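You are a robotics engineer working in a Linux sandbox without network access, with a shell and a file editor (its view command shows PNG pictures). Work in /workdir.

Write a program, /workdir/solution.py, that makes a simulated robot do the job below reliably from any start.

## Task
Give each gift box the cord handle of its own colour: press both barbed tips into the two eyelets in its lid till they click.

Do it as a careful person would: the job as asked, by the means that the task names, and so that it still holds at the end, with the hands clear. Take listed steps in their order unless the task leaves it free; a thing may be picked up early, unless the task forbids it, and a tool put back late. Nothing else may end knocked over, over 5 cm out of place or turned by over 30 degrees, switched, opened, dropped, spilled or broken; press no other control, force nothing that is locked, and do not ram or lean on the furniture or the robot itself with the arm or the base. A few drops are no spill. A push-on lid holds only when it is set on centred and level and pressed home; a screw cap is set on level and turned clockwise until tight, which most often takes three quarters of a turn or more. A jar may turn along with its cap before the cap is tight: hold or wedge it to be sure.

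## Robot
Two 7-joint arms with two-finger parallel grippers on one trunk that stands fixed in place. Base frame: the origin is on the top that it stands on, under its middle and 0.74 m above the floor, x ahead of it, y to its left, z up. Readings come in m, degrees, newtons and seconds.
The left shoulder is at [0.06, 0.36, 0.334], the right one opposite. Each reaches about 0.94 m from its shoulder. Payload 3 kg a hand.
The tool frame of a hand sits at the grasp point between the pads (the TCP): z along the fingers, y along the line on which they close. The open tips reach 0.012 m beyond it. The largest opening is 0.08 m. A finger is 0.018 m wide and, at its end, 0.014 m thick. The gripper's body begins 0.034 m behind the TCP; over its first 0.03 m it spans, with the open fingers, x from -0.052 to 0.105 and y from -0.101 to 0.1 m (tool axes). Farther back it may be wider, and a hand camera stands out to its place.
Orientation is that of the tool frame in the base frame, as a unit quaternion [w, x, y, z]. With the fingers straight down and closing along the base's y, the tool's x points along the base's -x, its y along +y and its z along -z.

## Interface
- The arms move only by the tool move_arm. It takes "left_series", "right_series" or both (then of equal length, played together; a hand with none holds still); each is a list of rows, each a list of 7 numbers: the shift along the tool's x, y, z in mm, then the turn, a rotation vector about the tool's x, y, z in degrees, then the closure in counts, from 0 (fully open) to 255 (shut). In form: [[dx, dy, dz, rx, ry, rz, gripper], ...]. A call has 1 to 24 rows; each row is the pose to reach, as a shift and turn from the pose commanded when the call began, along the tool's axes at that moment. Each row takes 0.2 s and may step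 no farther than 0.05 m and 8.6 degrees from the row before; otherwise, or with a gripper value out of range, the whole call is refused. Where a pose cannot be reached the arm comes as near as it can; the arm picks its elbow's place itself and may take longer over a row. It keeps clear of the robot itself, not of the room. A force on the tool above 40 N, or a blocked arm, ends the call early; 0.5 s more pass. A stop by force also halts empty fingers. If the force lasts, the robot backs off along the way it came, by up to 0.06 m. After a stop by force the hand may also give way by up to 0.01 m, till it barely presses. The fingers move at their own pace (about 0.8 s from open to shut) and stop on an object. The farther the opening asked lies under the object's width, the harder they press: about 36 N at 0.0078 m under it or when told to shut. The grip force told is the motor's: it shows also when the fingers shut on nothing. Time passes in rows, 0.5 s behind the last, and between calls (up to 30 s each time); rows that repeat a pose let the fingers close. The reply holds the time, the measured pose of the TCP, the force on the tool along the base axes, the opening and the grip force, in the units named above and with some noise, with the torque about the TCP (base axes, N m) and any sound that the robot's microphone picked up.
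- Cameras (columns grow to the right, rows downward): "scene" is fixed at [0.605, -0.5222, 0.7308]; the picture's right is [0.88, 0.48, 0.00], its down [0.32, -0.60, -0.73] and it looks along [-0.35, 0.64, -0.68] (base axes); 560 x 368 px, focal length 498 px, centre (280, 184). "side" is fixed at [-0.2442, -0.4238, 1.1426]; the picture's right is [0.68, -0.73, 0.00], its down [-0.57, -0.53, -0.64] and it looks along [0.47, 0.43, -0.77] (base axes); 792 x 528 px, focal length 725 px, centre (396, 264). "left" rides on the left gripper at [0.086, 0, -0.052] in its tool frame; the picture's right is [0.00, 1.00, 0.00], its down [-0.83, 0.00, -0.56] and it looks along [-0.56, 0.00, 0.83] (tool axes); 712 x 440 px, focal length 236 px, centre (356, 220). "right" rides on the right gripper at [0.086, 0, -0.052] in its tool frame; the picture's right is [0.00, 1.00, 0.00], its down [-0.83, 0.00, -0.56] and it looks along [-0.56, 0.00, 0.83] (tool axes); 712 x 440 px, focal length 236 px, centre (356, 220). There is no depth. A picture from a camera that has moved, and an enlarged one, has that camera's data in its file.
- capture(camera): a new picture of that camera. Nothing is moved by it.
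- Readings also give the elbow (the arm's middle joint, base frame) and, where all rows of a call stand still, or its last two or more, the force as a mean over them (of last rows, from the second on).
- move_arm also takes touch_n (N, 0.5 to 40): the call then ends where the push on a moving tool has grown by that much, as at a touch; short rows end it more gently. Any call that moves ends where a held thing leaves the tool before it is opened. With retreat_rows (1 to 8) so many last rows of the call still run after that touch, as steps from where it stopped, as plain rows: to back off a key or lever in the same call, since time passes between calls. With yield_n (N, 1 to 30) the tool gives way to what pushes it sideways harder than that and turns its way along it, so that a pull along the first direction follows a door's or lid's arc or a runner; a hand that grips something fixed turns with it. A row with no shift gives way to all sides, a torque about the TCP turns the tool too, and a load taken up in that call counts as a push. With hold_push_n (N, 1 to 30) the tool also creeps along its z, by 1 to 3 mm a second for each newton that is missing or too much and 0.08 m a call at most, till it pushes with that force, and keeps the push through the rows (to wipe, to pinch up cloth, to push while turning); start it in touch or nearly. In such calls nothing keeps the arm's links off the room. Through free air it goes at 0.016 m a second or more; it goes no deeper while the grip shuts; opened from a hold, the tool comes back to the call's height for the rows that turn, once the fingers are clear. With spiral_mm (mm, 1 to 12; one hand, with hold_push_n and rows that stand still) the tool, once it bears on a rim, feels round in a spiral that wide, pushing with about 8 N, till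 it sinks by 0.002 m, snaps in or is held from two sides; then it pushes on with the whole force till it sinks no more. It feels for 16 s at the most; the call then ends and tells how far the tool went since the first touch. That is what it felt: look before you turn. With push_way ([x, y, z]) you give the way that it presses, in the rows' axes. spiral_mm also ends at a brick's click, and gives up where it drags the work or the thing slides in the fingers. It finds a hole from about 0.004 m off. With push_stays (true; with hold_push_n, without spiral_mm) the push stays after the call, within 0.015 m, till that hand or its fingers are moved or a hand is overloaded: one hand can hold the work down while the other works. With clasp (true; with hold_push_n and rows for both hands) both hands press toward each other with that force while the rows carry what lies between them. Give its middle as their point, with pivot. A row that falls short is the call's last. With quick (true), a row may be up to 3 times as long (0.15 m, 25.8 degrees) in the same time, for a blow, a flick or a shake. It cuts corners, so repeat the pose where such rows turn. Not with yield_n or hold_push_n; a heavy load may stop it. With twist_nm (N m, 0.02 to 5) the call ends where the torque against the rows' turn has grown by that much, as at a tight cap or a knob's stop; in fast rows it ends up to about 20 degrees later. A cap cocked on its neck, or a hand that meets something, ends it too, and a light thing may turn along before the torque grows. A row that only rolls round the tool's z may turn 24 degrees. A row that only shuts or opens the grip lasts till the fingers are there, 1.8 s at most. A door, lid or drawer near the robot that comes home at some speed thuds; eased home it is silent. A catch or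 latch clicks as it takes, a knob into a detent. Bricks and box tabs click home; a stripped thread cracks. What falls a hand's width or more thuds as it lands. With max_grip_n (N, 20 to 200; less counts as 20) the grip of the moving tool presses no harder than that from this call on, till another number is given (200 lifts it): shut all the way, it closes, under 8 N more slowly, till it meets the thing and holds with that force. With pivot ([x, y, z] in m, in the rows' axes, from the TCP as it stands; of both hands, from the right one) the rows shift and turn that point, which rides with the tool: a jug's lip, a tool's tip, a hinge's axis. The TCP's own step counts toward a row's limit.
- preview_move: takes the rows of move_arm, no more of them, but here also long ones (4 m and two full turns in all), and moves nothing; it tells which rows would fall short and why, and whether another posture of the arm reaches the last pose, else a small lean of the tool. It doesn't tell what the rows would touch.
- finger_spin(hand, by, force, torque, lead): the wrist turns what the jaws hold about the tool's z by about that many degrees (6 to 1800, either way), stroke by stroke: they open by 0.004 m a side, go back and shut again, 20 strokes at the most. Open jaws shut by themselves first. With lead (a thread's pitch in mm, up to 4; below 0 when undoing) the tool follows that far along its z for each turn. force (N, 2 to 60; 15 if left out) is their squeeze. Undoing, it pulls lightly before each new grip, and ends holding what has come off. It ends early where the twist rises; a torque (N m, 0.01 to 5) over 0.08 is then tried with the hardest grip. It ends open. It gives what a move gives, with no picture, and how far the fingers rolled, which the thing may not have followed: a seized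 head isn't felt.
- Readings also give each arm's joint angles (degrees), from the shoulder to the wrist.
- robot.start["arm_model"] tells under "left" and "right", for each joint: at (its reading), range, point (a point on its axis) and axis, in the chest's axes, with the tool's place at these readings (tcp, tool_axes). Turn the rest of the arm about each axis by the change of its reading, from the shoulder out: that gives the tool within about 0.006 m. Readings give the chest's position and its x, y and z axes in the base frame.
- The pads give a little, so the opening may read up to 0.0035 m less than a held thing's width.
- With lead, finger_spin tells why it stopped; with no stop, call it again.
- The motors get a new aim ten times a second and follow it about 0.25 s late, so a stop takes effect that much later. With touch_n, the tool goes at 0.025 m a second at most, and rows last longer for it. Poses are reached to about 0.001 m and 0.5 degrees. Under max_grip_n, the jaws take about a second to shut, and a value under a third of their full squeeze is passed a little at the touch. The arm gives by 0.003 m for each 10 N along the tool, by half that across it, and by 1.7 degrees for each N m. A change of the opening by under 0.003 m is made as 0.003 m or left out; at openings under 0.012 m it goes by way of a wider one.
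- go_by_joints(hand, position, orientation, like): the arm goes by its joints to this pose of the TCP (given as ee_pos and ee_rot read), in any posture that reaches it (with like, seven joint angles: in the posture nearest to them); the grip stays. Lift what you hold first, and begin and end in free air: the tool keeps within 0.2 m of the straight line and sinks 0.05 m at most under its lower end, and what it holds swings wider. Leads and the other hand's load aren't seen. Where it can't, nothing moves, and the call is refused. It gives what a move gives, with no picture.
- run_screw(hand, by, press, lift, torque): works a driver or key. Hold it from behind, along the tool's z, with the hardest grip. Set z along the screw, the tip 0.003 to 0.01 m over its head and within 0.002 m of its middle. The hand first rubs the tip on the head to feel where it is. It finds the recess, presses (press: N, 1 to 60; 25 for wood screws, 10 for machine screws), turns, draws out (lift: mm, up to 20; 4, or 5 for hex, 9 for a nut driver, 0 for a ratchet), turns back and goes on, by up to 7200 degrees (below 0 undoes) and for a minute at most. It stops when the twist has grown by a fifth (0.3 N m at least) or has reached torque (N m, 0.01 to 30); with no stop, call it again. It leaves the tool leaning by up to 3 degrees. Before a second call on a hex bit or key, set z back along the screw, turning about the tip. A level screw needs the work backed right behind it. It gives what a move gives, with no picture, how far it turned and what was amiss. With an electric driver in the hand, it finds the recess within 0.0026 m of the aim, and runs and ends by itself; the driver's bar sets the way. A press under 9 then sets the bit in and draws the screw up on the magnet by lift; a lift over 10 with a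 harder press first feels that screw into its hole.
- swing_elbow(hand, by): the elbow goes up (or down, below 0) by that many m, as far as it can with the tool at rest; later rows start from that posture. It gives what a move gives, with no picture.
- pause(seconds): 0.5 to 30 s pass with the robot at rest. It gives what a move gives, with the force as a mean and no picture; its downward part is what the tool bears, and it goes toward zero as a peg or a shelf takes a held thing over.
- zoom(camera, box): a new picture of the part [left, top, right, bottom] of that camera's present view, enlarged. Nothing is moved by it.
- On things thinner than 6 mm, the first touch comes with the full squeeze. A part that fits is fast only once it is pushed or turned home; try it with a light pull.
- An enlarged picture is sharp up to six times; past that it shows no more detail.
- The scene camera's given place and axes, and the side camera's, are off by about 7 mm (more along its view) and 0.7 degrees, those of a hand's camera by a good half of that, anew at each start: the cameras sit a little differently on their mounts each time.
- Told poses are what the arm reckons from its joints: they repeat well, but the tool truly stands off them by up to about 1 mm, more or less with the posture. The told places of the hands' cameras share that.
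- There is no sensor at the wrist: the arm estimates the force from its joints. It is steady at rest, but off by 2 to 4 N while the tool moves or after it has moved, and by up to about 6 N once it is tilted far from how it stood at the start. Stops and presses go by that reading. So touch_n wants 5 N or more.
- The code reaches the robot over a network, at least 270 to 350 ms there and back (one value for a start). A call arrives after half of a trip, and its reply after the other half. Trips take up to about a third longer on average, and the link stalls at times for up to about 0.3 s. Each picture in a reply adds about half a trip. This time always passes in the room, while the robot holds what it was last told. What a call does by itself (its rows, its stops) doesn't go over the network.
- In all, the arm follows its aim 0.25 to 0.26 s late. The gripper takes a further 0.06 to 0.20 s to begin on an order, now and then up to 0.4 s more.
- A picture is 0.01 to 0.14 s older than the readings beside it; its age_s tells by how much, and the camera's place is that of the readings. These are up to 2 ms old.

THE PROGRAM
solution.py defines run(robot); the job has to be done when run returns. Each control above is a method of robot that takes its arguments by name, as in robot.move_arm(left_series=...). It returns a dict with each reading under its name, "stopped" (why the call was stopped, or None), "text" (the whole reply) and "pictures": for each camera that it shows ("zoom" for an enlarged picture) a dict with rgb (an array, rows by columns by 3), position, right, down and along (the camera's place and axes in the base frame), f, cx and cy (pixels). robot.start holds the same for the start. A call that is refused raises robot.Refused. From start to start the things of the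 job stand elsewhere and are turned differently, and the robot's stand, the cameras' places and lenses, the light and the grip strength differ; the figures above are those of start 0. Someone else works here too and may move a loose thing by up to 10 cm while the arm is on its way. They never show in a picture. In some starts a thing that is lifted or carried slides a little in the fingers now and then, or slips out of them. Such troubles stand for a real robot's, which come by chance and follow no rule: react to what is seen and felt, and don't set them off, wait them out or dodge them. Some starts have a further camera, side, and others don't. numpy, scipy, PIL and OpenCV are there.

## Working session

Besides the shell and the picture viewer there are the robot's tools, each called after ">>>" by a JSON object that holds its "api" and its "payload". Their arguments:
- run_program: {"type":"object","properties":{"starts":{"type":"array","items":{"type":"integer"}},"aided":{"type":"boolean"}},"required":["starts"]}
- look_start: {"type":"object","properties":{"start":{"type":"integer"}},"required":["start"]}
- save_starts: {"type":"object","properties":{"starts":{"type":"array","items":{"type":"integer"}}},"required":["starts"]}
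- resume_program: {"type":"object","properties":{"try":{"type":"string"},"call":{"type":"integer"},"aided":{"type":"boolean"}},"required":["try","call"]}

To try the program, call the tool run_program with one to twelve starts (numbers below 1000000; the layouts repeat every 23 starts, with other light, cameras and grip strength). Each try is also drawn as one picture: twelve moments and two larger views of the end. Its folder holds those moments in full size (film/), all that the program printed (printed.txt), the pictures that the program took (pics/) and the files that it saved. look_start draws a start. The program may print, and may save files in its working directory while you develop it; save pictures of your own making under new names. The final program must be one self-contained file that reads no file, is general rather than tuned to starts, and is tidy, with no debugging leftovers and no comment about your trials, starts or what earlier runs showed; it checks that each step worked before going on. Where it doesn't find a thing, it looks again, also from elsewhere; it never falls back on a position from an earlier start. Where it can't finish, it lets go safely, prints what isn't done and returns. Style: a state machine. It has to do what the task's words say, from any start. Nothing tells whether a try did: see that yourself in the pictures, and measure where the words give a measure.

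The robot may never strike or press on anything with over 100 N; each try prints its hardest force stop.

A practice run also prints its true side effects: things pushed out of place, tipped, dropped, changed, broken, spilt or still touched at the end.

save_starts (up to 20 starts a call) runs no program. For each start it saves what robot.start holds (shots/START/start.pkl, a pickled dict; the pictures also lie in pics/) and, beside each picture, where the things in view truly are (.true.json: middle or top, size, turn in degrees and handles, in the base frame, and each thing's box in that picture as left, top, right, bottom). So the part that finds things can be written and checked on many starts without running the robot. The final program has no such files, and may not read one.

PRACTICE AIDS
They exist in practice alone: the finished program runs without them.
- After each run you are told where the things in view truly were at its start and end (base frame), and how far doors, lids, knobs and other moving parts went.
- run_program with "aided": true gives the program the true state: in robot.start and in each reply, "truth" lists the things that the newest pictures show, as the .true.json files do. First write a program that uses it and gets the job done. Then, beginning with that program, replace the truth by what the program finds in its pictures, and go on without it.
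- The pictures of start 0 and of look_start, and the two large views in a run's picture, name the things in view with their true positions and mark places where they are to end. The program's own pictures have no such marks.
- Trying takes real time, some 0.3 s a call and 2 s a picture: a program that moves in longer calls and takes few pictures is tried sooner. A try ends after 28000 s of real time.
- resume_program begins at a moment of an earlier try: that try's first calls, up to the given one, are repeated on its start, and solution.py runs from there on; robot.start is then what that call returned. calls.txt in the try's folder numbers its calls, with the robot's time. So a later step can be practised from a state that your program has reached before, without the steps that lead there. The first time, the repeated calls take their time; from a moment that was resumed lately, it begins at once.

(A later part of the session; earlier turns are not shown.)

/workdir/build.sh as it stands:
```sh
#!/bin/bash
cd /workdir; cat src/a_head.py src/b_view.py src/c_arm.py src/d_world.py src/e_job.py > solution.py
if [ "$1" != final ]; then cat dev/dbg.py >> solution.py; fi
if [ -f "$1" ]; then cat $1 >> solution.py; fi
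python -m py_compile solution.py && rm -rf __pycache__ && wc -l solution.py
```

```bash
cd /workdir; cat src/b_view.py; cat dev/dbg.py
```

```text
# ---------------------------------------------------------------- pictures

class View:
    """A picture with its camera; the mount is the camera's shift and turn from its told place."""

    def __init__(self, picture, mount):
        self.picture = picture
        self.rgb = picture["rgb"]
        self.focal, self.middle = picture["f"], np.array([picture["cx"], picture["cy"]])
        told = np.array([picture["right"], picture["down"], picture["along"]]).T
        self.origin = picture["position"] + told @ mount[:3]
        self.axes = told @ Rotation.from_rotvec(mount[3:]).as_matrix()

    def pixels(self, points):
        """Array coordinates (column, row) of points."""
        seen = (points - self.origin) @ self.axes
        return self.middle - 0.5 + self.focal * seen[..., :2] / np.maximum(seen[..., 2:], 1e-3)

    def rays(self, pixels):
        flat = (pixels + 0.5 - self.middle) / self.focal
        return unit(np.concatenate([flat, np.ones_like(flat[..., :1])], -1) @ self.axes.T)

    def on_level(self, pixels, z):
        rays = self.rays(np.asarray(pixels, float))
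        return self.origin + rays * ((z - self.origin[2]) / np.minimum(rays[..., 2:], -1e-3))

    def shows(self, points):
        """Whether all these points are in the picture and are seen well from above."""
        pixels, steep = self.pixels(points), unit(self.origin - points)[..., 2] > 0.4
        return bool(steep.all() and (pixels > 0).all() and (pixels < self.rgb.shape[1::-1]).all())

    def sample(self, points):
        """The colours seen at a grid of points; black where the picture doesn't reach."""
        where = self.pixels(points).astype(np.float32)
        return cv2.remap(self.rgb, where[..., 0], where[..., 1], cv2.INTER_LINEAR)


class Flat:
    """What a view shows of a level square, redrawn as seen from straight above."""

    def __init__(self, view, middle, reach, step):
        ticks = np.arange(-reach, reach + step / 2, step)
        self.step = step
        self.points = middle + np.stack([*np.meshgrid(ticks, ticks, indexing="ij"), np.zeros((len(ticks),) * 2)], -1)
        self.rgb = view.sample(self.points).astype(np.float32)

    def cells(self, points):
        return (points - self.points[0, 0])[..., :2] / self.step

    def at(self, layer, points):
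        return map_coordinates(layer, np.moveaxis(self.cells(points), -1, 0), order=1)

    def disc(self, radius):
        size = int(radius / self.step)
        return (np.hypot(*np.mgrid[-size:size + 1, -size:size + 1]) <= radius / self.step).astype(np.uint8)

    def blur(self, layer, sigma):
        return cv2.GaussianBlur(layer.astype(np.float32), (0, 0), sigma / self.step)

    def outline(self, points):
        """The cells inside the convex hull of points."""
        hull = cv2.convexHull(np.round(16 * self.cells(points)[:, ::-1]).clip(-1e6, 1e6).astype(np.int32))
        return cv2.fillConvexPoly(np.zeros(self.rgb.shape[:2], np.uint8), hull, 1, shift=4) > 0

    def joins(self, mask, one, other):
        """Whether two points lie on the same piece of a mask."""
        pieces = cv2.connectedComponents(mask.astype(np.uint8))[1]
        rows, columns = self.cells(np.array([one, other])).astype(int).clip(0, len(pieces) - 1).T
        return len(set(pieces[rows, columns])) == 1

    def blobs(self, mask, radius):
        """The mask's parts that are thick enough to hold a disc."""
        count, labels = cv2.connectedComponents(cv2.morphologyEx(mask.astype(np.uint8), cv2.MORPH_OPEN,
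                                                                 self.disc(radius)))
        return [labels == label for label in range(1, count)]


def colour_plane(rgb):
    """Each colour as a complex number: its angle is the hue and its size the saturation."""
    rgb = rgb.astype(np.float32)
    return rgb @ np.exp(2j * np.pi / 3 * np.arange(3)).astype(np.complex64) / (rgb.max(-1) + 10)


def tint(rgb, hue):
    """How much each colour is of this hue, from 0 to 1."""
    colour = colour_plane(rgb) * np.complex64(np.exp(-1j * np.radians(hue)))
    return np.clip((colour.real - 1.1 * np.abs(colour.imag)) / 0.4, 0.0, 1.0)


def vivid_hues(view):
    """The hues of the strongly coloured things in a view."""
    colour = colour_plane(cv2.blur(view.rgb, (3, 3)))
    counts = np.histogram(np.angle(colour[np.abs(colour) > 0.4], deg=True), 360, (-180, 180))[0]
    counts = gaussian_filter1d(counts.astype(float), 5.0, mode="wrap")
    tallest = np.max([np.roll(counts, shift) for shift in range(-25, 26)], 0)
    return np.flatnonzero((counts == tallest) & (counts > 0.03 * counts.max())) - 179.5


def polish(score, start, steps):
    """The nearby arguments that give the highest score, and that score."""
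    simplex = np.vstack([np.zeros(len(steps)), np.eye(len(steps))])
    best = minimize(lambda change: -score(start + change * steps), simplex[0], method="Nelder-Mead",
                    options={"initial_simplex": simplex, "xatol": 0.03, "fatol": 1e-3})
    return start + best.x * steps, -best.fun


def find_eyelet(view, near, reach):
    """The middle of the pale or dark dot on a lid within reach of a place, or None."""
    flat = Flat(view, near, reach + 0.009, 0.0004)
    chroma = flat.blur(flat.rgb.max(-1) - flat.rgb.min(-1), 0.0005)
    lid = np.median(chroma)
    if lid < 15:
        return None
    lack = np.clip(1 - chroma / lid, 0.0, 1.0)
    dot = flat.disc(0.8 * EYELET_RADIUS)
    round_it = heading(np.arange(0.0, 360.0, 30.0)) * 0.007
    inside = cv2.filter2D(lack, -1, dot / dot.sum())
    within = np.linalg.norm(flat.points - near, axis=-1) < reach
    places = flat.points[within]
    contrast = inside[within] - np.sort(flat.at(lack, places[:, None] + round_it), 1)[:, -2]
    if contrast.max() < 0.2:
        return None
    middle = places[contrast.argmax()]
    level = 0.4 * flat.at(inside, middle[None])[0]
    for _ in range(3):
        weight = np.clip(lack - level, 0.0, level) * (np.linalg.norm(flat.points - middle, axis=-1) < 0.0058)
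        middle = np.average(flat.points.reshape(-1, 3), 0, weight.ravel() + 1e-9)
    return middle


def find_box(view, hue, farthest):
    """The box of this hue by its outline, no farther ahead than given, or None."""
    flat = Flat(view, np.array([0.35, 0.0, LID_Z]), 0.52, 0.004)
    found = []
    for blob in flat.blobs(tint(flat.rgb, hue) > 0.5, 0.016):
        if not 0.6 < blob.sum() * flat.step ** 2 / LID_AREA < 3.5:
            continue
        middle = flat.points[blob].mean(0)
        if middle[0] > farthest or not view.shows(middle):
            continue
        near = Flat(view, middle, 0.13, 0.0015)
        parts = near.blobs(tint(near.rgb, hue) > 0.5, 0.004)
        if not parts:
            continue
        shape = max(parts, key=np.sum)

        def match(values):
            corners = Box(hue, np.r_[values[:2], LID_Z], values[2]).corners()
            lid, whole = near.outline(corners[1::2]), near.outline(view.on_level(view.pixels(corners), LID_Z))
            return ((shape & lid).sum() - (shape & ~whole).sum()) * near.step ** 2 / LID_AREA

        first = max((np.r_[middle[:2], angle] for angle in range(0, 180, 15)), key=match)
        found.append(polish(match, first, np.array([0.008, 0.008, 8.0])))
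    values, score = max(found, key=lambda fit: fit[1], default=(np.zeros(3), 0.0))
    box = Box(hue, np.r_[values[:2], LID_Z], values[2])
    return box if score > 0.87 and view.shows(box.corners()[1::2]) else None


def settle_on_eyelets(view, box, reach=0.008):
    """Move a box onto those of its empty eyelets that the view shows, and tell how many they are."""
    seen = {which: find_eyelet(view, box.eyelet(which), reach) for which in (0, 1) if not box.seated[which]}
    seen = {which: place for which, place in seen.items() if place is not None}
    if len(seen) == 2:
        if abs(np.linalg.norm(seen[1] - seen[0]) - EYELET_GAP) > 0.004:
            return 0
        box.angle = bearing(seen[1] - seen[0])
    if seen:
        box.middle = box.middle + np.mean([place - box.eyelet(which) for which, place in seen.items()], 0)
    return len(seen)


def patch(along, across):
    return np.array(list(product(along, across))) / 1000


SLEEVE_SPOTS = patch(np.arange(-18.5, 0, 3.4), (-4.5, -1.5, 1.5, 4.5))
BESIDE_SPOTS = patch(np.arange(-17.0, 0, 3.0), (-8.5, 8.5))
AHEAD_SPOTS = patch((1.5, 4.0), (-4.5, -1.5, 1.5, 4.5))
BARB_SPOTS = patch((3.0, 5.0, 7.0, 9.0), (-1.0, 1.0))
BESIDE_BARB_SPOTS = patch((4.0, 8.0), (-7.0, 7.0))
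CORD_SPOTS = patch((-25.0, -28.0), (0.0,))


class Traces:
    """What a view shows of one box's handle in a square of the table."""

    def __init__(self, view, box, boxes, middle, reach, step):
        self.box, self.boxes = box, boxes
        self.flat = flat = Flat(view, np.r_[middle[:2], SLEEVE_RADIUS], reach, step)
        self.colour = colour = tint(flat.rgb, box.hue)
        glare = flat.rgb.max(-1) > 210
        colour[glare] = cv2.morphologyEx(colour, cv2.MORPH_CLOSE, flat.disc(0.005))[glare]
        for other in boxes:
            hidden = flat.outline(view.on_level(view.pixels(other.corners()), SLEEVE_RADIUS))
            colour[cv2.dilate(hidden.astype(np.uint8), flat.disc(0.003)) > 0] = 0.0
        for blob in flat.blobs(colour > 0.5, 0.012):
            colour[cv2.dilate(blob.astype(np.uint8), flat.disc(0.006)) > 0] = 0.0
        self.soft, self.light = flat.blur(colour, 0.0007), flat.blur(np.log(flat.rgb.min(-1) + 10), 0.0007)

    @property
    def places(self):
        """The places that the handle covers."""
        return self.flat.points[self.colour > 0.35]

    def marks(self, values):
        """For sleeves' fronts and headings: the colour on, beside and ahead of each, the barb and the cord."""
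        axes = np.stack([heading(values[..., 2]), heading(values[..., 2] + 90.0)], -2)

        def mean(layer, spots):
            return self.flat.at(layer, values[..., None, :] * LEVEL + spots @ axes).mean(-1)

        barb = np.clip(mean(self.light, BARB_SPOTS) - mean(self.light, BESIDE_BARB_SPOTS), -0.3, 0.6)
        return np.stack([mean(self.soft, SLEEVE_SPOTS), mean(self.soft, BESIDE_SPOTS), mean(self.soft, AHEAD_SPOTS),
                         barb, mean(self.soft, CORD_SPOTS)], -1)

    def match(self, values):
        return self.marks(values) @ (1.0, -0.6, -0.45, 0.4, 0.1)

    def tip_near(self, values):
        values, score = polish(self.match, values, np.array([0.002, 0.002, 8.0]))
        return Tip(self.box, np.r_[values[:2], SLEEVE_RADIUS], wrap(values[2]), score)

    def tips(self):
        """The tips that lie flat, the clearest first."""
        flat, found, tips = self.flat, [], []
        for blob in flat.blobs(self.colour > 0.5, 0.004):
            places = flat.points[blob][:, :2]
            order = places[np.argsort(places @ np.linalg.eigh(np.cov(places.T))[1][:, 1])]
            for part in np.array_split(order, int(np.clip(len(order) * flat.step ** 2 / 0.00016, 1, 6))):
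                guesses = np.vstack([np.c_[part + 0.011 * heading(angle)[:2], np.full(len(part), angle)]
                                     for angle in range(0, 360, 15)])
                found.append(self.tip_near(guesses[self.match(guesses).argmax()]))
        for tip in sorted(found, key=lambda tip: -tip.score):
            sleeve, _, _, barb, _ = self.marks(np.r_[tip.front[:2], tip.angle])
            if tip.score > 0.72 and sleeve > 0.58 and barb > 0.1 and all(map(tip.is_apart_from, tips)):
                tips.append(tip)
        if len(tips) > 1:
            any_colour = np.max([tint(flat.rgb, other.hue) for other in self.boxes], 0)
            ends = tips[0].middle, tips[1].middle
            covered = flat.joins(any_colour > 0.15, *ends) and not flat.joins(self.colour > 0.15, *ends)
            tips[0].covered = tips[1].covered = covered
        return tips


def fit_mount(views, eyelets):
    """The camera's shift and turn that make these views agree on the eyelets, or None if they show too few."""
    sightings = []
    for view in views:
        seen = {k: find_eyelet(view, eyelet, 0.018) for k, eyelet in enumerate(eyelets)}
        seen = {k: view.pixels(place) for k, place in seen.items() if place is not None}
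        if seen:
            sightings.append((view.picture, list(seen), np.array(list(seen.values()))))
    if len(sightings) < 4:
        return None

    def misses(values):
        mount, places = values[:6], values[6:].reshape(-1, 2)
        parts = [(View(picture, mount).on_level(pixels, LID_Z)[:, :2] - places[which]).ravel() / 0.0003
                 for picture, which, pixels in sightings]
        return np.concatenate(parts + [mount / np.repeat([0.004, 0.008], 3), (places - eyelets[:, :2]).ravel() / 0.02])

    values = np.r_[np.zeros(6), eyelets[:, :2].ravel()]
    for scale in (10.0, 1.0):
        fit = least_squares(misses, values, loss="cauchy", f_scale=scale, x_scale=0.001)
        values = fit.x
    return values[:6] if np.median(np.abs(fit.fun)) < 2.0 else None


def tip_edges():
    """Points on the edges of an eight-sided tip that points along x, from its nose.

    Each row has the place, the edge's direction, the normals of the faces that meet
    there, and whether the edge is on the round barb and so shows only as an outline.
    """
    def corner(ring, angle):
        back, radius = TIP_PROFILE[ring]
        return np.r_[-back, radius / np.cos(np.pi / 8) * heading(angle)[:2]]

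    def normal(ring, angle):
        back, wider = TIP_PROFILE[ring + 1] - TIP_PROFILE[ring]
        return np.r_[wider, back * heading(angle)[:2]]

    edges = []
    for ring, angle in product(range(1, len(TIP_PROFILE) - 1), np.arange(0.0, 360.0, 45.0)):
        start, face = corner(ring, angle + 22.5), normal(ring, angle)
        edges.append((start, corner(ring, angle - 22.5), face, normal(ring - 1, angle), False))
        if TIP_PROFILE[ring + 1, 0] > TIP_PROFILE[ring, 0]:
            edges.append((start, corner(ring + 1, angle + 22.5), face, normal(ring, angle + 45.0),
                          TIP_PROFILE[ring, 0] < BARB_LENGTH))
    rows = []
    for start, end, *rest in edges:
        count = int(np.linalg.norm(end - start) / 0.0016) + 1
        rows += [np.hstack([start + (end - start) * (k + 0.5) / count, unit(end - start), *rest]) for k in range(count)]
    return np.array(rows)


TIP_EDGES = tip_edges()


class Edges:
    """Which way a view's edges run, with faint and strong ones made alike."""

    def __init__(self, view, blur):
        smooth = cv2.GaussianBlur(np.sqrt(view.rgb.astype(np.float32) + 4), (0, 0), blur)
        down, right = np.gradient(smooth, axis=(0, 1))
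        twice = ((right + 1j * down) ** 2).sum(-1)
        size = np.sqrt(np.abs(twice)).astype(np.float32)
        twice /= (size + 1e-6) * (cv2.dilate(size, np.ones((2 * int(2 * blur) + 1,) * 2, np.uint8)) + 0.08 / blur)
        self.view, self.layer = view, np.dstack([twice.real, twice.imag]).astype(np.float32)

    def match(self, noses, axes):
        """How well a tip with each of these noses and axes fits the edges, from 0 to 1."""
        place, way, one, other = np.split(TIP_EDGES[:, :12], 4, axis=1)
        eye = (self.view.origin - noses)[:, None] @ axes - place
        one, other = (eye * one).sum(-1) > 0, (eye * other).sum(-1) > 0
        seen = np.where(TIP_EDGES[:, 12] > 0, one ^ other, one | other)
        pixels, further = (self.view.pixels(noses[:, None] + points @ axes.transpose(0, 2, 1))
                           for points in (place, place + 1e-4 * way))
        angle = 2 * np.arctan2(*np.moveaxis(further - pixels, -1, 0)[::-1])
        found = cv2.remap(self.layer, pixels.astype(np.float32), None, cv2.INTER_LINEAR)
        across = -found[..., 0] * np.cos(angle) - found[..., 1] * np.sin(angle)
        return (seen * np.maximum(across, 0.0)).sum(1) / seen.sum(1)


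def fit_tip(view, tips_at, ticks):
    """The values at which a tip fits a view best, and how well; the search starts from a grid of ticks.

    tips_at gives the noses and the axes for rows of values.
    """
    steps = np.array([row[1] - row[0] for row in ticks])
    moves = np.array([move for move in product((-1, 0, 1), repeat=len(ticks)) if np.abs(move).sum() <= 2])
    values = np.array(list(product(*ticks)), float)
    edges = Edges(view, 3.0)
    scores = np.concatenate([edges.match(*tips_at(part)) for part in np.array_split(values, len(values) // 400 + 1)])
    for blur, share, rounds, kept in ((3.0, 0.45, 3, 12), (1.8, 0.22, 4, 6), (1.2, 0.09, 6, 3)):
        edges, values = Edges(view, blur), values[np.argsort(-scores)[:kept]]
        for _ in range(rounds):
            near = values[:, None] + share * steps * moves
            scores = edges.match(*tips_at(near.reshape(-1, len(ticks)))).reshape(near.shape[:2])
            values, scores = near[np.arange(len(near)), scores.argmax(1)], scores.max(1)
    return values[scores.argmax()], scores.max()


def rolled(along, side, roll):
    """Axes of tips with these directions, rolled about them."""
    cos, sin = np.moveaxis(heading(roll)[..., :2, None], -2, 0)
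    third = np.cross(along, side)
    return np.stack([along, cos * side + sin * third, cos * third - sin * side], -1)


def fit_hold(view, place, turn, hold):
    """How the tip sits in the fingers by the hand's own view, or None if it isn't seen there.

    Its distance and slant are the least sure, so they are changed only where that fits clearly better.
    """
    ray = unit(hold.middle - CAMERA_AT)
    shifts = np.array([np.cross(ray, SIDE), SIDE, ray]) / 1000

    def tips_at(values):
        roll, across, side, yaw, farther, slant = np.pad(values, ((0, 0), (0, 6 - values.shape[1]))).T
        along = unit(heading(hold.slant + slant)[:, [0, 2, 1]] + np.radians(yaw)[:, None] * SIDE)
        noses = hold.middle + np.c_[across, side, farther] @ shifts + TIP_LENGTH / 2 * along
        return place + noses @ turn.T, turn @ rolled(along, unit(SIDE - along * along[:, 1:2]), roll)

    ticks = [(0, 22.5), np.arange(-10, 10.1, 0.625), np.arange(-2.25, 2.3, 0.75), (-4, 0, 4)]
    values, score = fit_tip(view, tips_at, ticks)
    if score < 0.52:
        others, other_score = fit_tip(view, tips_at, ticks + [(-6, 0, 6), np.arange(-24, 25, 12)])
        if other_score > max(score + 0.07, 0.41):
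            values, score = others, other_score
    if score < (0.31 if abs(values[1]) < 3.0 else 0.37):
        return None
    nose, axes = (part[0] for part in tips_at(values[None]))
    return Hold((nose - place) @ turn, bearing((axes[:, 0] @ turn)[::2]), values[3])


# ---- development wrapper
import pickle, time, traceback
np.set_printoptions(precision=4, suppress=True, linewidth=220)
TIME_OUT = 1000
MORE_STATES = ()
def hook(spy, cur, log, seq): pass
class Spy:
    def __init__(s, robot, log):
        s.r, s.log, s.start, s.Refused, s.n, s.t, s.truth = robot, log, robot.start, robot.Refused, 0, 0.0, robot.start.get('truth')
        s.known = {}
    def __getattr__(s, name):
        def call(**k):
            s.n += 1
            try: r = getattr(s.r, name)(**k)
            except s.Refused as e:
                s.log(f'    #{s.n} {name} REFUSED {str(e)[:200]}'); raise
            s.t = r.get('time_s', s.t); s.truth = r.get('truth', s.truth)
            side = k.get('hand') or k.get('camera') or ('left' if 'left_series' in k else 'right')
            o = f'    #{s.n} {s.t:.1f} {name} {side[0]}'
            if name == 'preview_move': o += ' ' + r['text'][:200].replace('\n', ' ')
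            elif name in ('move_arm', 'go_by_joints'):
                if name == 'move_arm': o += ' n%d %s' % (len(k[side + '_series']), np.round(k[side + '_series'][-1], 1))
                else: o += ' like %s' % np.round(k['like'])
                o += ' -> %s F %s w %.4f q %s' % (np.array(r[side + '_ee_pos']), np.array(r[side + '_wrist_force']), r[side + '_gripper_width'], np.round(r[side + '_joint angles']))
                if r['stopped']: o += ' STOPPED ' + str(r['stopped'])
            o += ''.join(' <' + l + '>' for l in r.get('text', '').split('\n') if 'heard' in l)
            s.log(o)
            for t in r.get('truth') or []:
                if 'gift' in t['name']:
                    c = np.r_[t['centre'], t['yaw'] / 1000]; old = s.known.get(t['name'])
                    if old is not None and np.abs(c - old).max() > 0.0025: s.log(f'    TRUTH moved {t["name"]} {old} -> {c}')
                    if old is None or np.abs(c - old).max() > 0.0025: s.known[t['name']] = c
            return r
        return call
SHORT = dict(survey='S', choose='c', approach='a', grasp='g', carry='C', locate_eyelet='l', line_up='u', aim='m', reseat='X', put_away='A', press='P', lay_down='L', regrip='R', let_go='o ', finish='F', start='', find_boxes='', calibrate='', recover='!', look_again='k')
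SHORT.update({k: '[' + k + ']' for k in MORE_STATES})
real_run = run
def run(robot):
    import functools
    f = open('log.txt', 'w')
    def log(x): f.write(x + '\n'); f.flush()
    spy = Spy(robot, log); seq = []; shots = []; worlds = {}; cur = {}
    look = Arm.look
    def spy_look(arm, *a):
        job = cur['job']; v = look(arm, *a); p = dict(v.picture); p['rgb'] = cv2.imencode('.png', p['rgb'])[1]
        shots.append(dict(n=spy.n, state=seq[-1], side=arm.side, pic=p, mount=arm.mount, place=arm.place, turn=arm.turn, args=a, truth=spy.truth,
                          hold=job.hold and (job.hold.nose, job.hold.slant), hue=job.tip and job.box.hue, width=float(arm.read('gripper_width')),
                          boxes=[(b.hue, b.middle, b.angle, list(b.seated)) for b in job.world.boxes], foot=job.world.chart_foot))
        return v
    Arm.look = spy_look
    fh = fit_hold
    def spy_fit(view, place, turn, hold, *a):
        h = fh(view, place, turn, hold, *a); log('    hold %s %.1f -> %s' % (hold.nose * 1000, hold.slant, h and '%s %.1f y%.1f' % (h.nose * 1000, h.slant, h.yaw))); return h
    globals()['fit_hold'] = spy_fit
    fta = Job.find_tip_again
    def spy_again(job, *a):
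        o = job.tip; ok = fta(job, *a); t = job.tip; d = 1000 * (t.grip - o.grip)
        log('    tip %s -> ' % o.front + ('along %.1f side %.1f turn %.0f s%.2f' % (d @ heading(o.angle), d @ heading(o.angle + 90), wrap(t.angle - o.angle), t.score) if ok else 'not found'))
        return ok
    Job.find_tip_again = spy_again
    def wrapped(name, method):
        @functools.wraps(method)
        def state(job):
            cur['job'] = job; cur['state'] = name
            t0 = time.process_time(); log(f'{name} @{spy.t:.1f} #{spy.n}'); seq.append(name)
            W = job.world
            if name in ('choose', 'carry', 'lay_down', 'put_away') + MORE_STATES:
                ix = W.boxes.index
                worlds[spy.n, name] = dict(boxes=[(b.hue, b.middle, b.angle, list(b.seated), b.mishaps) for b in W.boxes], foot=W.chart_foot,
                    tips=[(ix(t.box), t.front, t.angle, t.score, t.covered) for t in W.tips], cords={ix(b): c for b, c in W.cords.items()},
                    hold=job.hold and (job.hold.nose, job.hold.slant), box=job.tip and ix(job.box), side=job.arm.side, joints=job.arm.joints, mounts=[a.mount for a in job.arms])
            try: nxt = method(job)
            except Exception:
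                log(traceback.format_exc()); print(traceback.format_exc()[-500:]); raise
            if name in ('survey', 'find_boxes', 'locate_eyelet', 'line_up'): log('  boxes ' + '; '.join('%d %s %.1f %s m%d' % (b.hue, b.middle[:2], b.angle, np.array(b.seated, int), b.mishaps) for b in W.boxes))
            if name in ('locate_eyelet', 'line_up', 'look_again', 'reseat', 'press') and job.eyelet is not None: log('  eyelet %s felt %.4f' % (job.eyelet, job.felt_lid))
            if name == 'survey': log('  tips ' + '; '.join('%d %s %.0f s%.2f c%d' % (t.box.hue, t.front.round(3), t.angle, t.score, t.covered) for t in W.tips))
            if name == 'calibrate': log('  mounts ' + ' '.join(str(a.mount * 1000) for a in job.arms))
            if name in ('choose', 'carry', 'lay_down') and job.plan and job.tip: log('  plan %s hue %d cost %.1f first %s last %s about %s' % (job.plan.arm.side, job.box.hue, job.plan.cost, job.plan.poses[0].round(3), job.plan.poses[-1].round(3), job.plan.about if isinstance(job.plan.about, int) else ''))
            log('  cpu %.1f' % (time.process_time() - t0))
            if spy.t > TIME_OUT: log('TIME OUT'); return None
            return nxt
        return state
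    for name in SHORT: setattr(Job, name, wrapped(name, getattr(Job, name)))
    hook(spy, cur, log, seq)
    real_run(spy)
    pickle.dump(shots, open('shots.pkl', 'wb'))
    pickle.dump((worlds, {k: v for k, v in robot.start.items() if k != 'truth'}), open('worlds.pkl', 'wb'))
    print('%.0f s' % spy.t, ''.join(SHORT.get(x, x) for x in seq), [sum(b.seated) for b in cur['job'].world.boxes])
```

```bash
cd /workdir; sed -i 's/^TIME_OUT = 1000/TIME_OUT = 1800/' dev/dbg.py; ./build.sh; cp -r src /tmp/src_028
```

```text
1833 solution.py
```

>>> {"api": "run_program", "payload": {"starts": [138,139,140,141,142,143,144,145,146,147,148,149], "aided": true}}

```text
start 138: the program ran to its end; ended at 636 s after 353 calls; force stops 0; side effects: none; picture: runs/028_start138/film.png
truly, at the start (base frame, m): purple cord handle middle [0.228, 0.011, 0.003]; purple cord tip middle [0.293, 0.051, 0.007], turned -81.0 degrees; purple cord tip middle [0.302, -0.008, 0.007], turned -81.0 degrees; pink cord handle middle [0.237, -0.12, 0.003]; pink cord tip middle [0.296, -0.073, 0.007], turned -75.0 degrees; pink cord tip middle [0.312, -0.131, 0.007], turned -75.0 degrees; green cord handle middle [0.24, 0.312, 0.003]; green cord tip middle [0.316, 0.306, 0.007], turned -118.0 degrees; green cord tip middle [0.288, 0.253, 0.007], turned -118.0 degrees; handle chart middle [0.613, 0.127, 0.113], turned -92.0 degrees; purple gift box middle [0.449, 0.236, 0.03], turned -78.0 degrees; green gift box middle [0.445, -0.124, 0.03], turned -117.0 degrees; purple cord spool middle [0.635, 0.53, 0.045], turned -90.0 degrees; green webbing roll middle [0.625, -0.38, 0.013], turned -90.0 degrees; pink gift box middle [0.435, 0.044, 0.03], turned -84.0 degrees
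truly, at the end (base frame, m): purple cord handle middle [0.462, 0.244, 0.076]; purple cord tip middle [0.442, 0.272, 0.066], turned 117.0 degrees; purple cord tip middle [0.456, 0.201, 0.066], turned 18.0 degrees; pink cord handle middle [0.437, 0.036, 0.074]; pink cord tip middle [0.439, 0.008, 0.066], turned -142.0 degrees; pink cord tip middle [0.431, 0.079, 0.066], turned 12.0 degrees; green cord handle middle [0.474, -0.108, 0.07]; green cord tip middle [0.46, -0.092, 0.066], turned 173.0 degrees; green cord tip middle [0.428, -0.156, 0.066], turned -111.0 degrees
636 s ScagClumPXPXPo ScagClumPo ScagClumPo ScagClumPXPo ScagCLRgClumPo ScagClumCLRgClumPo SF [2, 2, 2]

start 139: the program ran to its end; ended at 513 s after 295 calls; force stops 0; side effects: none; picture: runs/028_start139/film.png
truly, at the start (base frame, m): purple cord handle middle [0.247, -0.017, 0.003]; purple cord tip middle [0.319, -0.015, 0.007], turned -107.0 degrees; purple cord tip middle [0.301, -0.074, 0.006], turned -107.0 degrees; pink cord handle middle [0.2, -0.2, 0.003]; pink cord tip middle [0.245, -0.138, 0.007], turned -59.0 degrees; pink cord tip middle [0.275, -0.19, 0.007], turned -59.0 degrees; green cord handle middle [0.174, -0.031, 0.003]; green cord tip middle [0.213, 0.034, 0.006], turned -59.0 degrees; green cord tip middle [0.243, -0.012, 0.007], turned -66.0 degrees; green gift box middle [0.451, -0.275, 0.03], turned -104.0 degrees; handle chart middle [0.616, -0.128, 0.113], turned -93.0 degrees; purple cord spool middle [0.635, 0.38, 0.045], turned -90.0 degrees; green webbing roll middle [0.625, -0.53, 0.013], turned -90.0 degrees; pink gift box middle [0.414, -0.056, 0.03], turned -79.0 degrees; purple gift box middle [0.422, 0.1, 0.03], turned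 -62.0 degrees
truly, at the end (base frame, m): purple cord handle middle [0.426, 0.124, 0.073]; purple cord tip middle [0.439, 0.068, 0.066], turned 172.0 degrees; purple cord tip middle [0.405, 0.132, 0.066], turned -38.0 degrees; pink cord handle middle [0.42, -0.037, 0.071]; pink cord tip middle [0.407, -0.02, 0.066], turned 53.0 degrees; pink cord tip middle [0.421, -0.091, 0.066], turned -115.0 degrees; green cord handle middle [0.467, -0.281, 0.076]; green cord tip middle [0.46, -0.24, 0.066], turned 132.0 degrees; green cord tip middle [0.442, -0.31, 0.067], turned 75.0 degrees
513 s ScagCLRgClumPo ScagClumPo ScagClumPo ScagClumPo ScagClumPo ScagClumPo SF [2, 2, 2]

start 140: the program ran to its end; ended at 507 s after 278 calls; force stops 0; side effects: none; picture: runs/028_start140/film.png
truly, at the start (base frame, m): purple cord handle middle [0.226, -0.042, 0.003]; purple cord tip middle [0.286, 0.004, 0.007], turned -76.0 degrees; purple cord tip middle [0.301, -0.054, 0.007], turned -76.0 degrees; pink cord handle middle [0.263, -0.128, 0.003]; pink cord tip middle [0.334, -0.102, 0.007], turned -94.0 degrees; pink cord tip middle [0.331, -0.162, 0.007], turned -94.0 degrees; green cord handle middle [0.213, 0.154, 0.003]; green cord tip middle [0.281, 0.187, 0.007], turned -87.0 degrees; green cord tip middle [0.284, 0.127, 0.007], turned -87.0 degrees; purple gift box middle [0.468, 0.207, 0.03], turned -95.0 degrees; purple cord spool middle [0.635, 0.48, 0.045], turned -90.0 degrees; handle chart middle [0.623, 0.034, 0.113], turned -93.0 degrees; green gift box middle [0.438, -0.129, 0.03], turned -106.0 degrees; green webbing roll middle [0.625, -0.43, 0.013], turned -90.0 degrees; pink gift box middle [0.43, 0.049, 0.03], turned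 -108.0 degrees
truly, at the end (base frame, m): purple cord handle middle [0.498, 0.191, 0.063]; purple cord tip middle [0.471, 0.243, 0.066], turned 20.0 degrees; purple cord tip middle [0.464, 0.171, 0.066], turned -87.0 degrees; pink cord handle middle [0.462, 0.048, 0.064]; pink cord tip middle [0.419, 0.015, 0.066], turned 161.0 degrees; pink cord tip middle [0.441, 0.083, 0.066], turned -38.0 degrees; green cord handle middle [0.454, -0.142, 0.07]; green cord tip middle [0.448, -0.094, 0.066], turned 156.0 degrees; green cord tip middle [0.428, -0.163, 0.066], turned -170.0 degrees
507 s ScagClumPo ScagClumPo ScagClumPo ScagClumPo ScagClumPo ScagClumPo SF [2, 2, 2]

start 141: the program ran to its end; ended at 506 s after 277 calls; force stops 0; side effects: none; picture: runs/028_start141/film.png
truly, at the start (base frame, m): purple cord handle middle [0.209, 0.035, 0.003]; purple cord tip middle [0.265, 0.085, 0.007], turned -72.0 degrees; purple cord tip middle [0.284, 0.029, 0.007], turned -72.0 degrees; pink cord handle middle [0.202, -0.114, 0.003]; pink cord tip middle [0.278, -0.105, 0.007], turned -106.0 degrees; pink cord tip middle [0.261, -0.162, 0.007], turned -106.0 degrees; green cord handle middle [0.189, 0.175, 0.003]; green cord tip middle [0.262, 0.195, 0.007], turned -99.0 degrees; green cord tip middle [0.253, 0.135, 0.007], turned -99.0 degrees; handle chart middle [0.61, -0.008, 0.113], turned -87.0 degrees; purple gift box middle [0.44, 0.228, 0.03], turned -110.0 degrees; green gift box middle [0.425, -0.196, 0.03], turned -94.0 degrees; purple cord spool middle [0.635, 0.48, 0.045], turned -90.0 degrees; pink gift box middle [0.416, 0.037, 0.03], turned -120.0 degrees; green webbing roll middle [0.625, -0.43, 0.013], turned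 -90.0 degrees
truly, at the end (base frame, m): purple cord handle middle [0.47, 0.218, 0.062]; purple cord tip middle [0.427, 0.195, 0.066], turned -139.0 degrees; purple cord tip middle [0.452, 0.262, 0.066], turned 33.0 degrees; pink cord handle middle [0.428, 0.029, 0.071]; pink cord tip middle [0.398, 0.006, 0.066], turned -151.0 degrees; pink cord tip middle [0.434, 0.069, 0.066], turned -30.0 degrees; green cord handle middle [0.437, -0.201, 0.072]; green cord tip middle [0.428, -0.16, 0.066], turned 144.0 degrees; green cord tip middle [0.423, -0.232, 0.066], turned -170.0 degrees
506 s ScagClumPo ScagClumPo ScagClumPo ScagClumPo ScagClumPo ScagClumPo SF [2, 2, 2]

start 142: the program ran to its end; ended at 978 s after 524 calls; force stops 0; side effects: none; picture: runs/028_start142/film.png
truly, at the start (base frame, m): purple cord handle middle [0.278, -0.085, 0.003]; purple cord tip middle [0.343, -0.045, 0.007], turned -82.0 degrees; purple cord tip middle [0.351, -0.105, 0.007], turned -82.0 degrees; pink cord handle middle [0.226, -0.205, 0.003]; pink cord tip middle [0.284, -0.156, 0.007], turned -72.0 degrees; pink cord tip middle [0.302, -0.213, 0.007], turned -72.0 degrees; green cord handle middle [0.181, 0.021, 0.003]; green cord tip middle [0.254, 0.043, 0.007], turned -96.0 degrees; green cord tip middle [0.247, -0.017, 0.007], turned -96.0 degrees; green gift box middle [0.432, -0.234, 0.03], turned -76.0 degrees; handle chart middle [0.617, -0.124, 0.113], turned -94.0 degrees; purple gift box middle [0.421, 0.095, 0.03], turned -95.0 degrees; pink gift box middle [0.431, -0.077, 0.03], turned -92.0 degrees; purple cord spool middle [0.635, 0.38, 0.045], turned -90.0 degrees; green webbing roll middle [0.625, -0.53, 0.013], turned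 -90.0 degrees
truly, at the end (base frame, m): purple cord handle middle [0.451, 0.092, 0.063]; purple cord tip middle [0.424, 0.13, 0.066], turned 29.0 degrees; purple cord tip middle [0.418, 0.059, 0.066], turned -17.0 degrees; pink cord handle middle [0.381, -0.137, 0.029]; pink cord tip middle [0.43, -0.113, 0.066], turned 80.0 degrees; pink cord tip middle [0.306, -0.178, 0.006], turned -162.0 degrees; green cord handle middle [0.462, -0.228, 0.064]; green cord tip middle [0.441, -0.269, 0.066], turned 128.0 degrees; green cord tip middle [0.423, -0.199, 0.066], turned -62.0 degrees
Not done: 1 of 2 tips aren't in the box at [ 0.43 -0.08].
978 s ScagClumPo ScagClumPo ScagClumPXPo ScagCLRgCLRgCLRgCLRgCLRgCLRgCLRgCLRgCLRgCLRgCLRgCLRgCLRgCLRgCLRgCLRgCAo ScagClumPo ScagCLRgClumPo SF [2, 1, 2]

start 143: the program ran to its end; ended at 602 s after 339 calls; force stops 0; side effects: none; picture: runs/028_start143/film.png
truly, at the start (base frame, m): purple cord handle middle [0.163, -0.056, 0.003]; purple cord tip middle [0.212, 0.002, 0.007], turned -64.0 degrees; purple cord tip middle [0.238, -0.052, 0.007], turned -64.0 degrees; pink cord handle middle [0.032, -0.139, 0.003]; pink cord tip middle [0.1, -0.106, 0.007], turned -88.0 degrees; pink cord tip middle [0.102, -0.166, 0.007], turned -88.0 degrees; green cord handle middle [0.13, 0.116, 0.003]; green cord tip middle [0.167, 0.183, 0.007], turned -52.0 degrees; green cord tip middle [0.204, 0.136, 0.007], turned -52.0 degrees; purple cord spool middle [0.535, 0.43, 0.045], turned -90.0 degrees; handle chart middle [0.527, 0.024, 0.113], turned -89.0 degrees; green gift box middle [0.338, -0.206, 0.03], turned -83.0 degrees; purple gift box middle [0.317, 0.124, 0.03], turned -87.0 degrees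; pink gift box middle [0.347, -0.05, 0.03], turned -106.0 degrees; green webbing roll middle [0.525, -0.48, 0.013], turned -90.0 degrees
truly, at the end (base frame, m): purple cord handle middle [0.348, 0.124, 0.062]; purple cord tip middle [0.316, 0.16, 0.066], turned 120.0 degrees; purple cord tip middle [0.319, 0.088, 0.066], turned 159.0 degrees; pink cord handle middle [0.363, -0.055, 0.076]; pink cord tip middle [0.337, -0.085, 0.066], turned -46.0 degrees; pink cord tip middle [0.357, -0.015, 0.066], turned -13.0 degrees; green cord handle middle [0.372, -0.214, 0.062]; green cord tip middle [0.342, -0.242, 0.066], turned 118.0 degrees; green cord tip middle [0.334, -0.17, 0.066], turned 27.0 degrees
602 s ScagClumPo ScagClumPo ScagCLRgClumPo ScagCLRgClumPo ScagCLRgClumPo ScagCLRgClumPo SF [2, 2, 2]

start 144: the program ran to its end; ended at 581 s after 330 calls; force stops 0; side effects: none; picture: runs/028_start144/film.png
truly, at the start (base frame, m): purple cord handle middle [0.263, -0.09, 0.003]; purple cord tip middle [0.338, -0.092, 0.007], turned -115.0 degrees; purple cord tip middle [0.313, -0.147, 0.007], turned -115.0 degrees; pink cord handle middle [0.137, -0.154, 0.003]; pink cord tip middle [0.208, -0.126, 0.007], turned -92.0 degrees; pink cord tip middle [0.206, -0.186, 0.007], turned -92.0 degrees; green cord handle middle [0.257, 0.071, 0.003]; green cord tip middle [0.331, 0.086, 0.007], turned -102.0 degrees; green cord tip middle [0.319, 0.027, 0.007], turned -102.0 degrees; green gift box middle [0.406, -0.279, 0.03], turned -93.0 degrees; handle chart middle [0.618, 0.012, 0.113], turned -92.0 degrees; purple gift box middle [0.449, 0.097, 0.03], turned -68.0 degrees; purple cord spool middle [0.635, 0.38, 0.045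], turned -90.0 degrees; pink gift box middle [0.439, -0.093, 0.03], turned -71.0 degrees; green webbing roll middle [0.625, -0.53, 0.013], turned -90.0 degrees
truly, at the end (base frame, m): purple cord handle middle [0.478, 0.106, 0.064]; purple cord tip middle [0.463, 0.063, 0.066], turned -120.0 degrees; purple cord tip middle [0.436, 0.13, 0.066], turned 12.0 degrees; pink cord handle middle [0.473, -0.093, 0.065]; pink cord tip middle [0.427, -0.059, 0.066], turned 22.0 degrees; pink cord tip middle [0.451, -0.127, 0.066], turned 67.0 degrees; green cord handle middle [0.383, -0.28, 0.072]; green cord tip middle [0.404, -0.315, 0.066], turned -143.0 degrees; green cord tip middle [0.408, -0.243, 0.066], turned -49.0 degrees
580 s ScagClumPo ScagClumPo ScagClumPo ScagClumPo ScagClumPo ScagCLRgClumCLRgCLRgClumPo SF [2, 2, 2]

start 145: the program ran to its end; ended at 544 s after 301 calls; force stops 0; side effects: none; picture: runs/028_start145/film.png
truly, at the start (base frame, m): purple cord handle middle [0.292, 0.016, 0.003]; purple cord tip middle [0.339, 0.076, 0.007], turned -62.0 degrees; purple cord tip middle [0.368, 0.023, 0.007], turned -62.0 degrees; pink cord handle middle [0.258, -0.194, 0.003]; pink cord tip middle [0.307, -0.135, 0.007], turned -63.0 degrees; pink cord tip middle [0.334, -0.189, 0.007], turned -63.0 degrees; green cord handle middle [0.136, 0.13, 0.003]; green cord tip middle [0.211, 0.143, 0.007], turned -104.0 degrees; green cord tip middle [0.197, 0.084, 0.007], turned -104.0 degrees; green gift box middle [0.429, -0.172, 0.03], turned -111.0 degrees; handle chart middle [0.624, 0.035, 0.113], turned -91.0 degrees; pink gift box middle [0.456, 0.008, 0.03], turned -94.0 degrees; purple gift box middle [0.422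, 0.166, 0.03], turned -99.0 degrees; purple cord spool middle [0.635, 0.48, 0.045], turned -90.0 degrees
truly, at the end (base frame, m): purple cord handle middle [0.41, 0.17, 0.075]; purple cord tip middle [0.417, 0.131, 0.066], turned -100.0 degrees; purple cord tip middle [0.428, 0.202, 0.066], turned -1.0 degrees; pink cord handle middle [0.472, 0.003, 0.076]; pink cord tip middle [0.454, -0.028, 0.066], turned 18.0 degrees; pink cord tip middle [0.459, 0.044, 0.066], turned -34.0 degrees; green cord handle middle [0.459, -0.18, 0.065]; green cord tip middle [0.417, -0.206, 0.066], turned 168.0 degrees; green cord tip middle [0.442, -0.139, 0.066], turned -41.0 degrees; pink gift box middle [0.456, 0.008, 0.03], turned -94.0 degrees; purple gift box middle [0.422, 0.166, 0.03], turned -99.0 degrees; handle chart middle [0.624, 0.035, 0.113], turned -91.0 degrees
544 s ScagClumPo ScagClumPo ScagCLRgClumPo ScagClumPo ScagClumPo ScagClumPXPo SF [2, 2, 2]

start 146: the program ran to its end; ended at 630 s after 359 calls; force stops 0; side effects: none; picture: runs/028_start146/film.png
truly, at the start (base frame, m): purple cord handle middle [0.135, -0.011, 0.003]; purple cord tip middle [0.197, 0.039, 0.006], turned -80.0 degrees; purple cord tip middle [0.208, -0.025, 0.006], turned -81.0 degrees; pink cord handle middle [0.093, -0.055, 0.003]; pink cord tip middle [0.153, -0.003, 0.006], turned -61.0 degrees; pink cord tip middle [0.164, -0.059, 0.006], turned -70.0 degrees; green cord handle middle [0.179, 0.12, 0.003]; green cord tip middle [0.242, 0.163, 0.007], turned -79.0 degrees; green cord tip middle [0.253, 0.104, 0.007], turned -79.0 degrees; purple cord spool middle [0.535, 0.53, 0.045], turned -90.0 degrees; handle chart middle [0.524,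 0.123, 0.113], turned -89.0 degrees; green gift box middle [0.328, -0.054, 0.03], turned -86.0 degrees; pink gift box middle [0.345, 0.085, 0.03], turned -90.0 degrees; purple gift box middle [0.352, 0.25, 0.03], turned -96.0 degrees; green webbing roll middle [0.525, -0.38, 0.013], turned -90.0 degrees
truly, at the end (base frame, m): purple cord handle middle [0.385, 0.263, 0.063]; purple cord tip middle [0.356, 0.286, 0.066], turned -28.0 degrees; purple cord tip middle [0.348, 0.214, 0.066], turned 106.0 degrees; pink cord handle middle [0.361, 0.088, 0.075]; pink cord tip middle [0.346, 0.049, 0.066], turned 19.0 degrees; pink cord tip middle [0.345, 0.121, 0.066], turned 27.0 degrees; green cord handle middle [0.34, -0.067, 0.073]; green cord tip middle [0.329, -0.09, 0.066], turned -124.0 degrees; green cord tip middle [0.325, -0.018, 0.066], turned 26.0 degrees
630 s ScagClumPo ScagCLRgClumPo ScagCLRgClumPo ScagCLRgClumPo ScagCLRgClumPo ScagCLRgClumPo SF [2, 2, 2]

start 147: the program ran to its end; ended at 547 s after 301 calls; force stops 0; side effects: none; picture: runs/028_start147/film.png
truly, at the start (base frame, m): purple cord handle middle [0.32, -0.095, 0.003]; purple cord tip middle [0.377, -0.045, 0.007], turned -72.0 degrees; purple cord tip middle [0.396, -0.102, 0.007], turned -72.0 degrees; pink cord handle middle [0.195, -0.179, 0.003]; pink cord tip middle [0.247, -0.124, 0.007], turned -66.0 degrees; pink cord tip middle [0.271, -0.179, 0.007], turned -66.0 degrees; green cord handle middle [0.154, 0.114, 0.003]; green cord tip middle [0.229, 0.105, 0.007], turned -120.0 degrees; green cord tip middle [0.199, 0.053, 0.007], turned -120.0 degrees; green gift box middle [0.421, -0.229, 0.03], turned -70.0 degrees; green webbing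 roll middle [0.625, -0.48, 0.013], turned -90.0 degrees; purple cord spool middle [0.635, 0.43, 0.045], turned -90.0 degrees; handle chart middle [0.618, 0.031, 0.113], turned -90.0 degrees; purple gift box middle [0.45, 0.166, 0.03], turned -116.0 degrees; pink gift box middle [0.453, -0.005, 0.03], turned -93.0 degrees
truly, at the end (base frame, m): purple cord handle middle [0.48, 0.156, 0.061]; purple cord tip middle [0.465, 0.198, 0.066], turned 29.0 degrees; purple cord tip middle [0.434, 0.133, 0.066], turned 41.0 degrees; pink cord handle middle [0.466, -0.016, 0.075]; pink cord tip middle [0.451, -0.041, 0.066], turned 63.0 degrees; pink cord tip middle [0.455, 0.031, 0.066], turned 28.0 degrees; green cord handle middle [0.448, -0.217, 0.065]; green cord tip middle [0.433, -0.263, 0.066], turned 178.0 degrees; green cord tip middle [0.409, -0.195, 0.066], turned -91.0 degrees
547 s ScagClumPo ScagClumPXPo ScagClumPo ScagClumPo ScagClumPo ScagCLRgClumPo SF [2, 2, 2]

start 148: the program ran to its end; ended at 540 s after 306 calls; force stops 0; side effects: none; picture: runs/028_start148/film.png
truly, at the start (base frame, m): purple cord handle middle [0.257, -0.049, 0.003]; purple cord tip middle [0.332, -0.037, 0.007], turned -104.0 degrees; purple cord tip middle [0.318, -0.095, 0.007], turned -104.0 degrees; pink cord handle middle [0.173, -0.149, 0.003]; pink cord tip middle [0.231, -0.099, 0.007], turned -72.0 degrees; pink cord tip middle [0.249, -0.157, 0.007], turned -72.0 degrees; green cord handle middle [0.25, 0.036, 0.003]; green cord tip middle [0.287, 0.102, 0.007], turned -52.0 degrees; green cord tip middle [0.324, 0.055, 0.007], turned -52.0 degrees; purple gift box middle [0.446, 0.182, 0.03], turned -118.0 degrees; green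 webbing roll middle [0.625, -0.48, 0.013], turned -90.0 degrees; handle chart middle [0.614, -0.018, 0.113], turned -91.0 degrees; green gift box middle [0.468, -0.194, 0.03], turned -94.0 degrees; purple cord spool middle [0.635, 0.43, 0.045], turned -90.0 degrees; pink gift box middle [0.427, -0.043, 0.03], turned -113.0 degrees
truly, at the end (base frame, m): purple cord handle middle [0.477, 0.181, 0.067]; purple cord tip middle [0.428, 0.15, 0.066], turned -150.0 degrees; purple cord tip middle [0.463, 0.213, 0.066], turned 13.0 degrees; pink cord handle middle [0.457, -0.045, 0.066]; pink cord tip middle [0.412, -0.077, 0.066], turned 172.0 degrees; pink cord tip middle [0.44, -0.01, 0.066], turned -40.0 degrees; green cord handle middle [0.484, -0.193, 0.074]; green cord tip middle [0.471, -0.158, 0.066], turned -138.0 degrees; green cord tip middle [0.466, -0.23, 0.066], turned 48.0 degrees
540 s ScagClumPo ScagClumPo ScagClumPo ScagCLRgClumPo ScagClumPXPXPo ScagClumPo SF [2, 2, 2]

start 149: the program ran to its end; ended at 569 s after 312 calls; force stops 0; side effects: none; picture: runs/028_start149/film.png
truly, at the start (base frame, m): purple cord handle middle [0.265, 0.048, 0.003]; purple cord tip middle [0.339, 0.062, 0.007], turned -102.0 degrees; purple cord tip middle [0.326, 0.003, 0.007], turned -102.0 degrees; pink cord handle middle [0.219, -0.096, 0.003]; pink cord tip middle [0.289, -0.068, 0.007], turned -91.0 degrees; pink cord tip middle [0.288, -0.128, 0.007], turned -91.0 degrees; green cord handle middle [0.187, 0.163, 0.003]; green cord tip middle [0.261, 0.179, 0.007], turned -101.0 degrees; green cord tip middle [0.249, 0.12, 0.007], turned -101.0 degrees; purple cord spool middle [0.635, 0.48, 0.045], turned -90.0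 degrees; purple gift box middle [0.453, 0.222, 0.03], turned -117.0 degrees; handle chart middle [0.624, 0.049, 0.113], turned -87.0 degrees; green gift box middle [0.447, -0.123, 0.03], turned -80.0 degrees; pink gift box middle [0.46, 0.029, 0.03], turned -94.0 degrees
truly, at the end (base frame, m): purple cord handle middle [0.476, 0.205, 0.07]; purple cord tip middle [0.437, 0.19, 0.066], turned 97.0 degrees; purple cord tip middle [0.469, 0.255, 0.066], turned -40.0 degrees; pink cord handle middle [0.453, 0.006, 0.073]; pink cord tip middle [0.462, 0.066, 0.066], turned 107.0 degrees; pink cord tip middle [0.458, -0.006, 0.066], turned 45.0 degrees; green cord handle middle [0.473, -0.098, 0.065]; green cord tip middle [0.441, -0.087, 0.066], turned 140.0 degrees; green cord tip middle [0.453, -0.158, 0.066], turned 159.0 degrees
569 s ScagClumPo ScagCLRgClumPo ScagClumPo ScagCLRgClumPo ScagClumPo ScagClumPXPo SF [2, 2, 2]
```

```bash
cd /workdir; cat lg.sh; grep -n "^lay_down\|^survey\|^choose" runs/028_start142/log.txt | head -24; 
```

```text
#!/bin/bash
# lg.sh run from to : condensed log between call numbers
awk -v a=${2:-0} -v b=${3:-99999} '{ if (match($0,/#[0-9]+/)) n=substr($0,RSTART+1,RLENGTH-1)+0; if (n>=a && n<=b) print }' /workdir/runs/$1/log.txt | grep -vE "zoom|capture|cpu|is in reach" | sed 's/ n[0-9]* \[[^]]*\]//; s/like \[[^]]*\]//; s/  */ /g' | cut -c1-${4:-170}
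36:survey @43.3 #27
42:choose @46.5 #29
114:survey @139.8 #69
121:choose @146.5 #72
193:survey @223.8 #112
200:choose @229.5 #115
287:survey @322.8 #163
293:choose @326.3 #165
320:lay_down @350.4 #178
346:lay_down @379.7 #191
374:lay_down @405.6 #206
400:lay_down @428.3 #219
428:lay_down @456.6 #234
456:lay_down @482.9 #249
484:lay_down @509.5 #264
512:lay_down @536.5 #279
540:lay_down @564.2 #294
568:lay_down @591.4 #309
596:lay_down @618.5 #324
624:lay_down @645.7 #339
652:lay_down @674.8 #354
680:lay_down @701.7 #369
708:lay_down @728.5 #384
736:lay_down @755.5 #399
```

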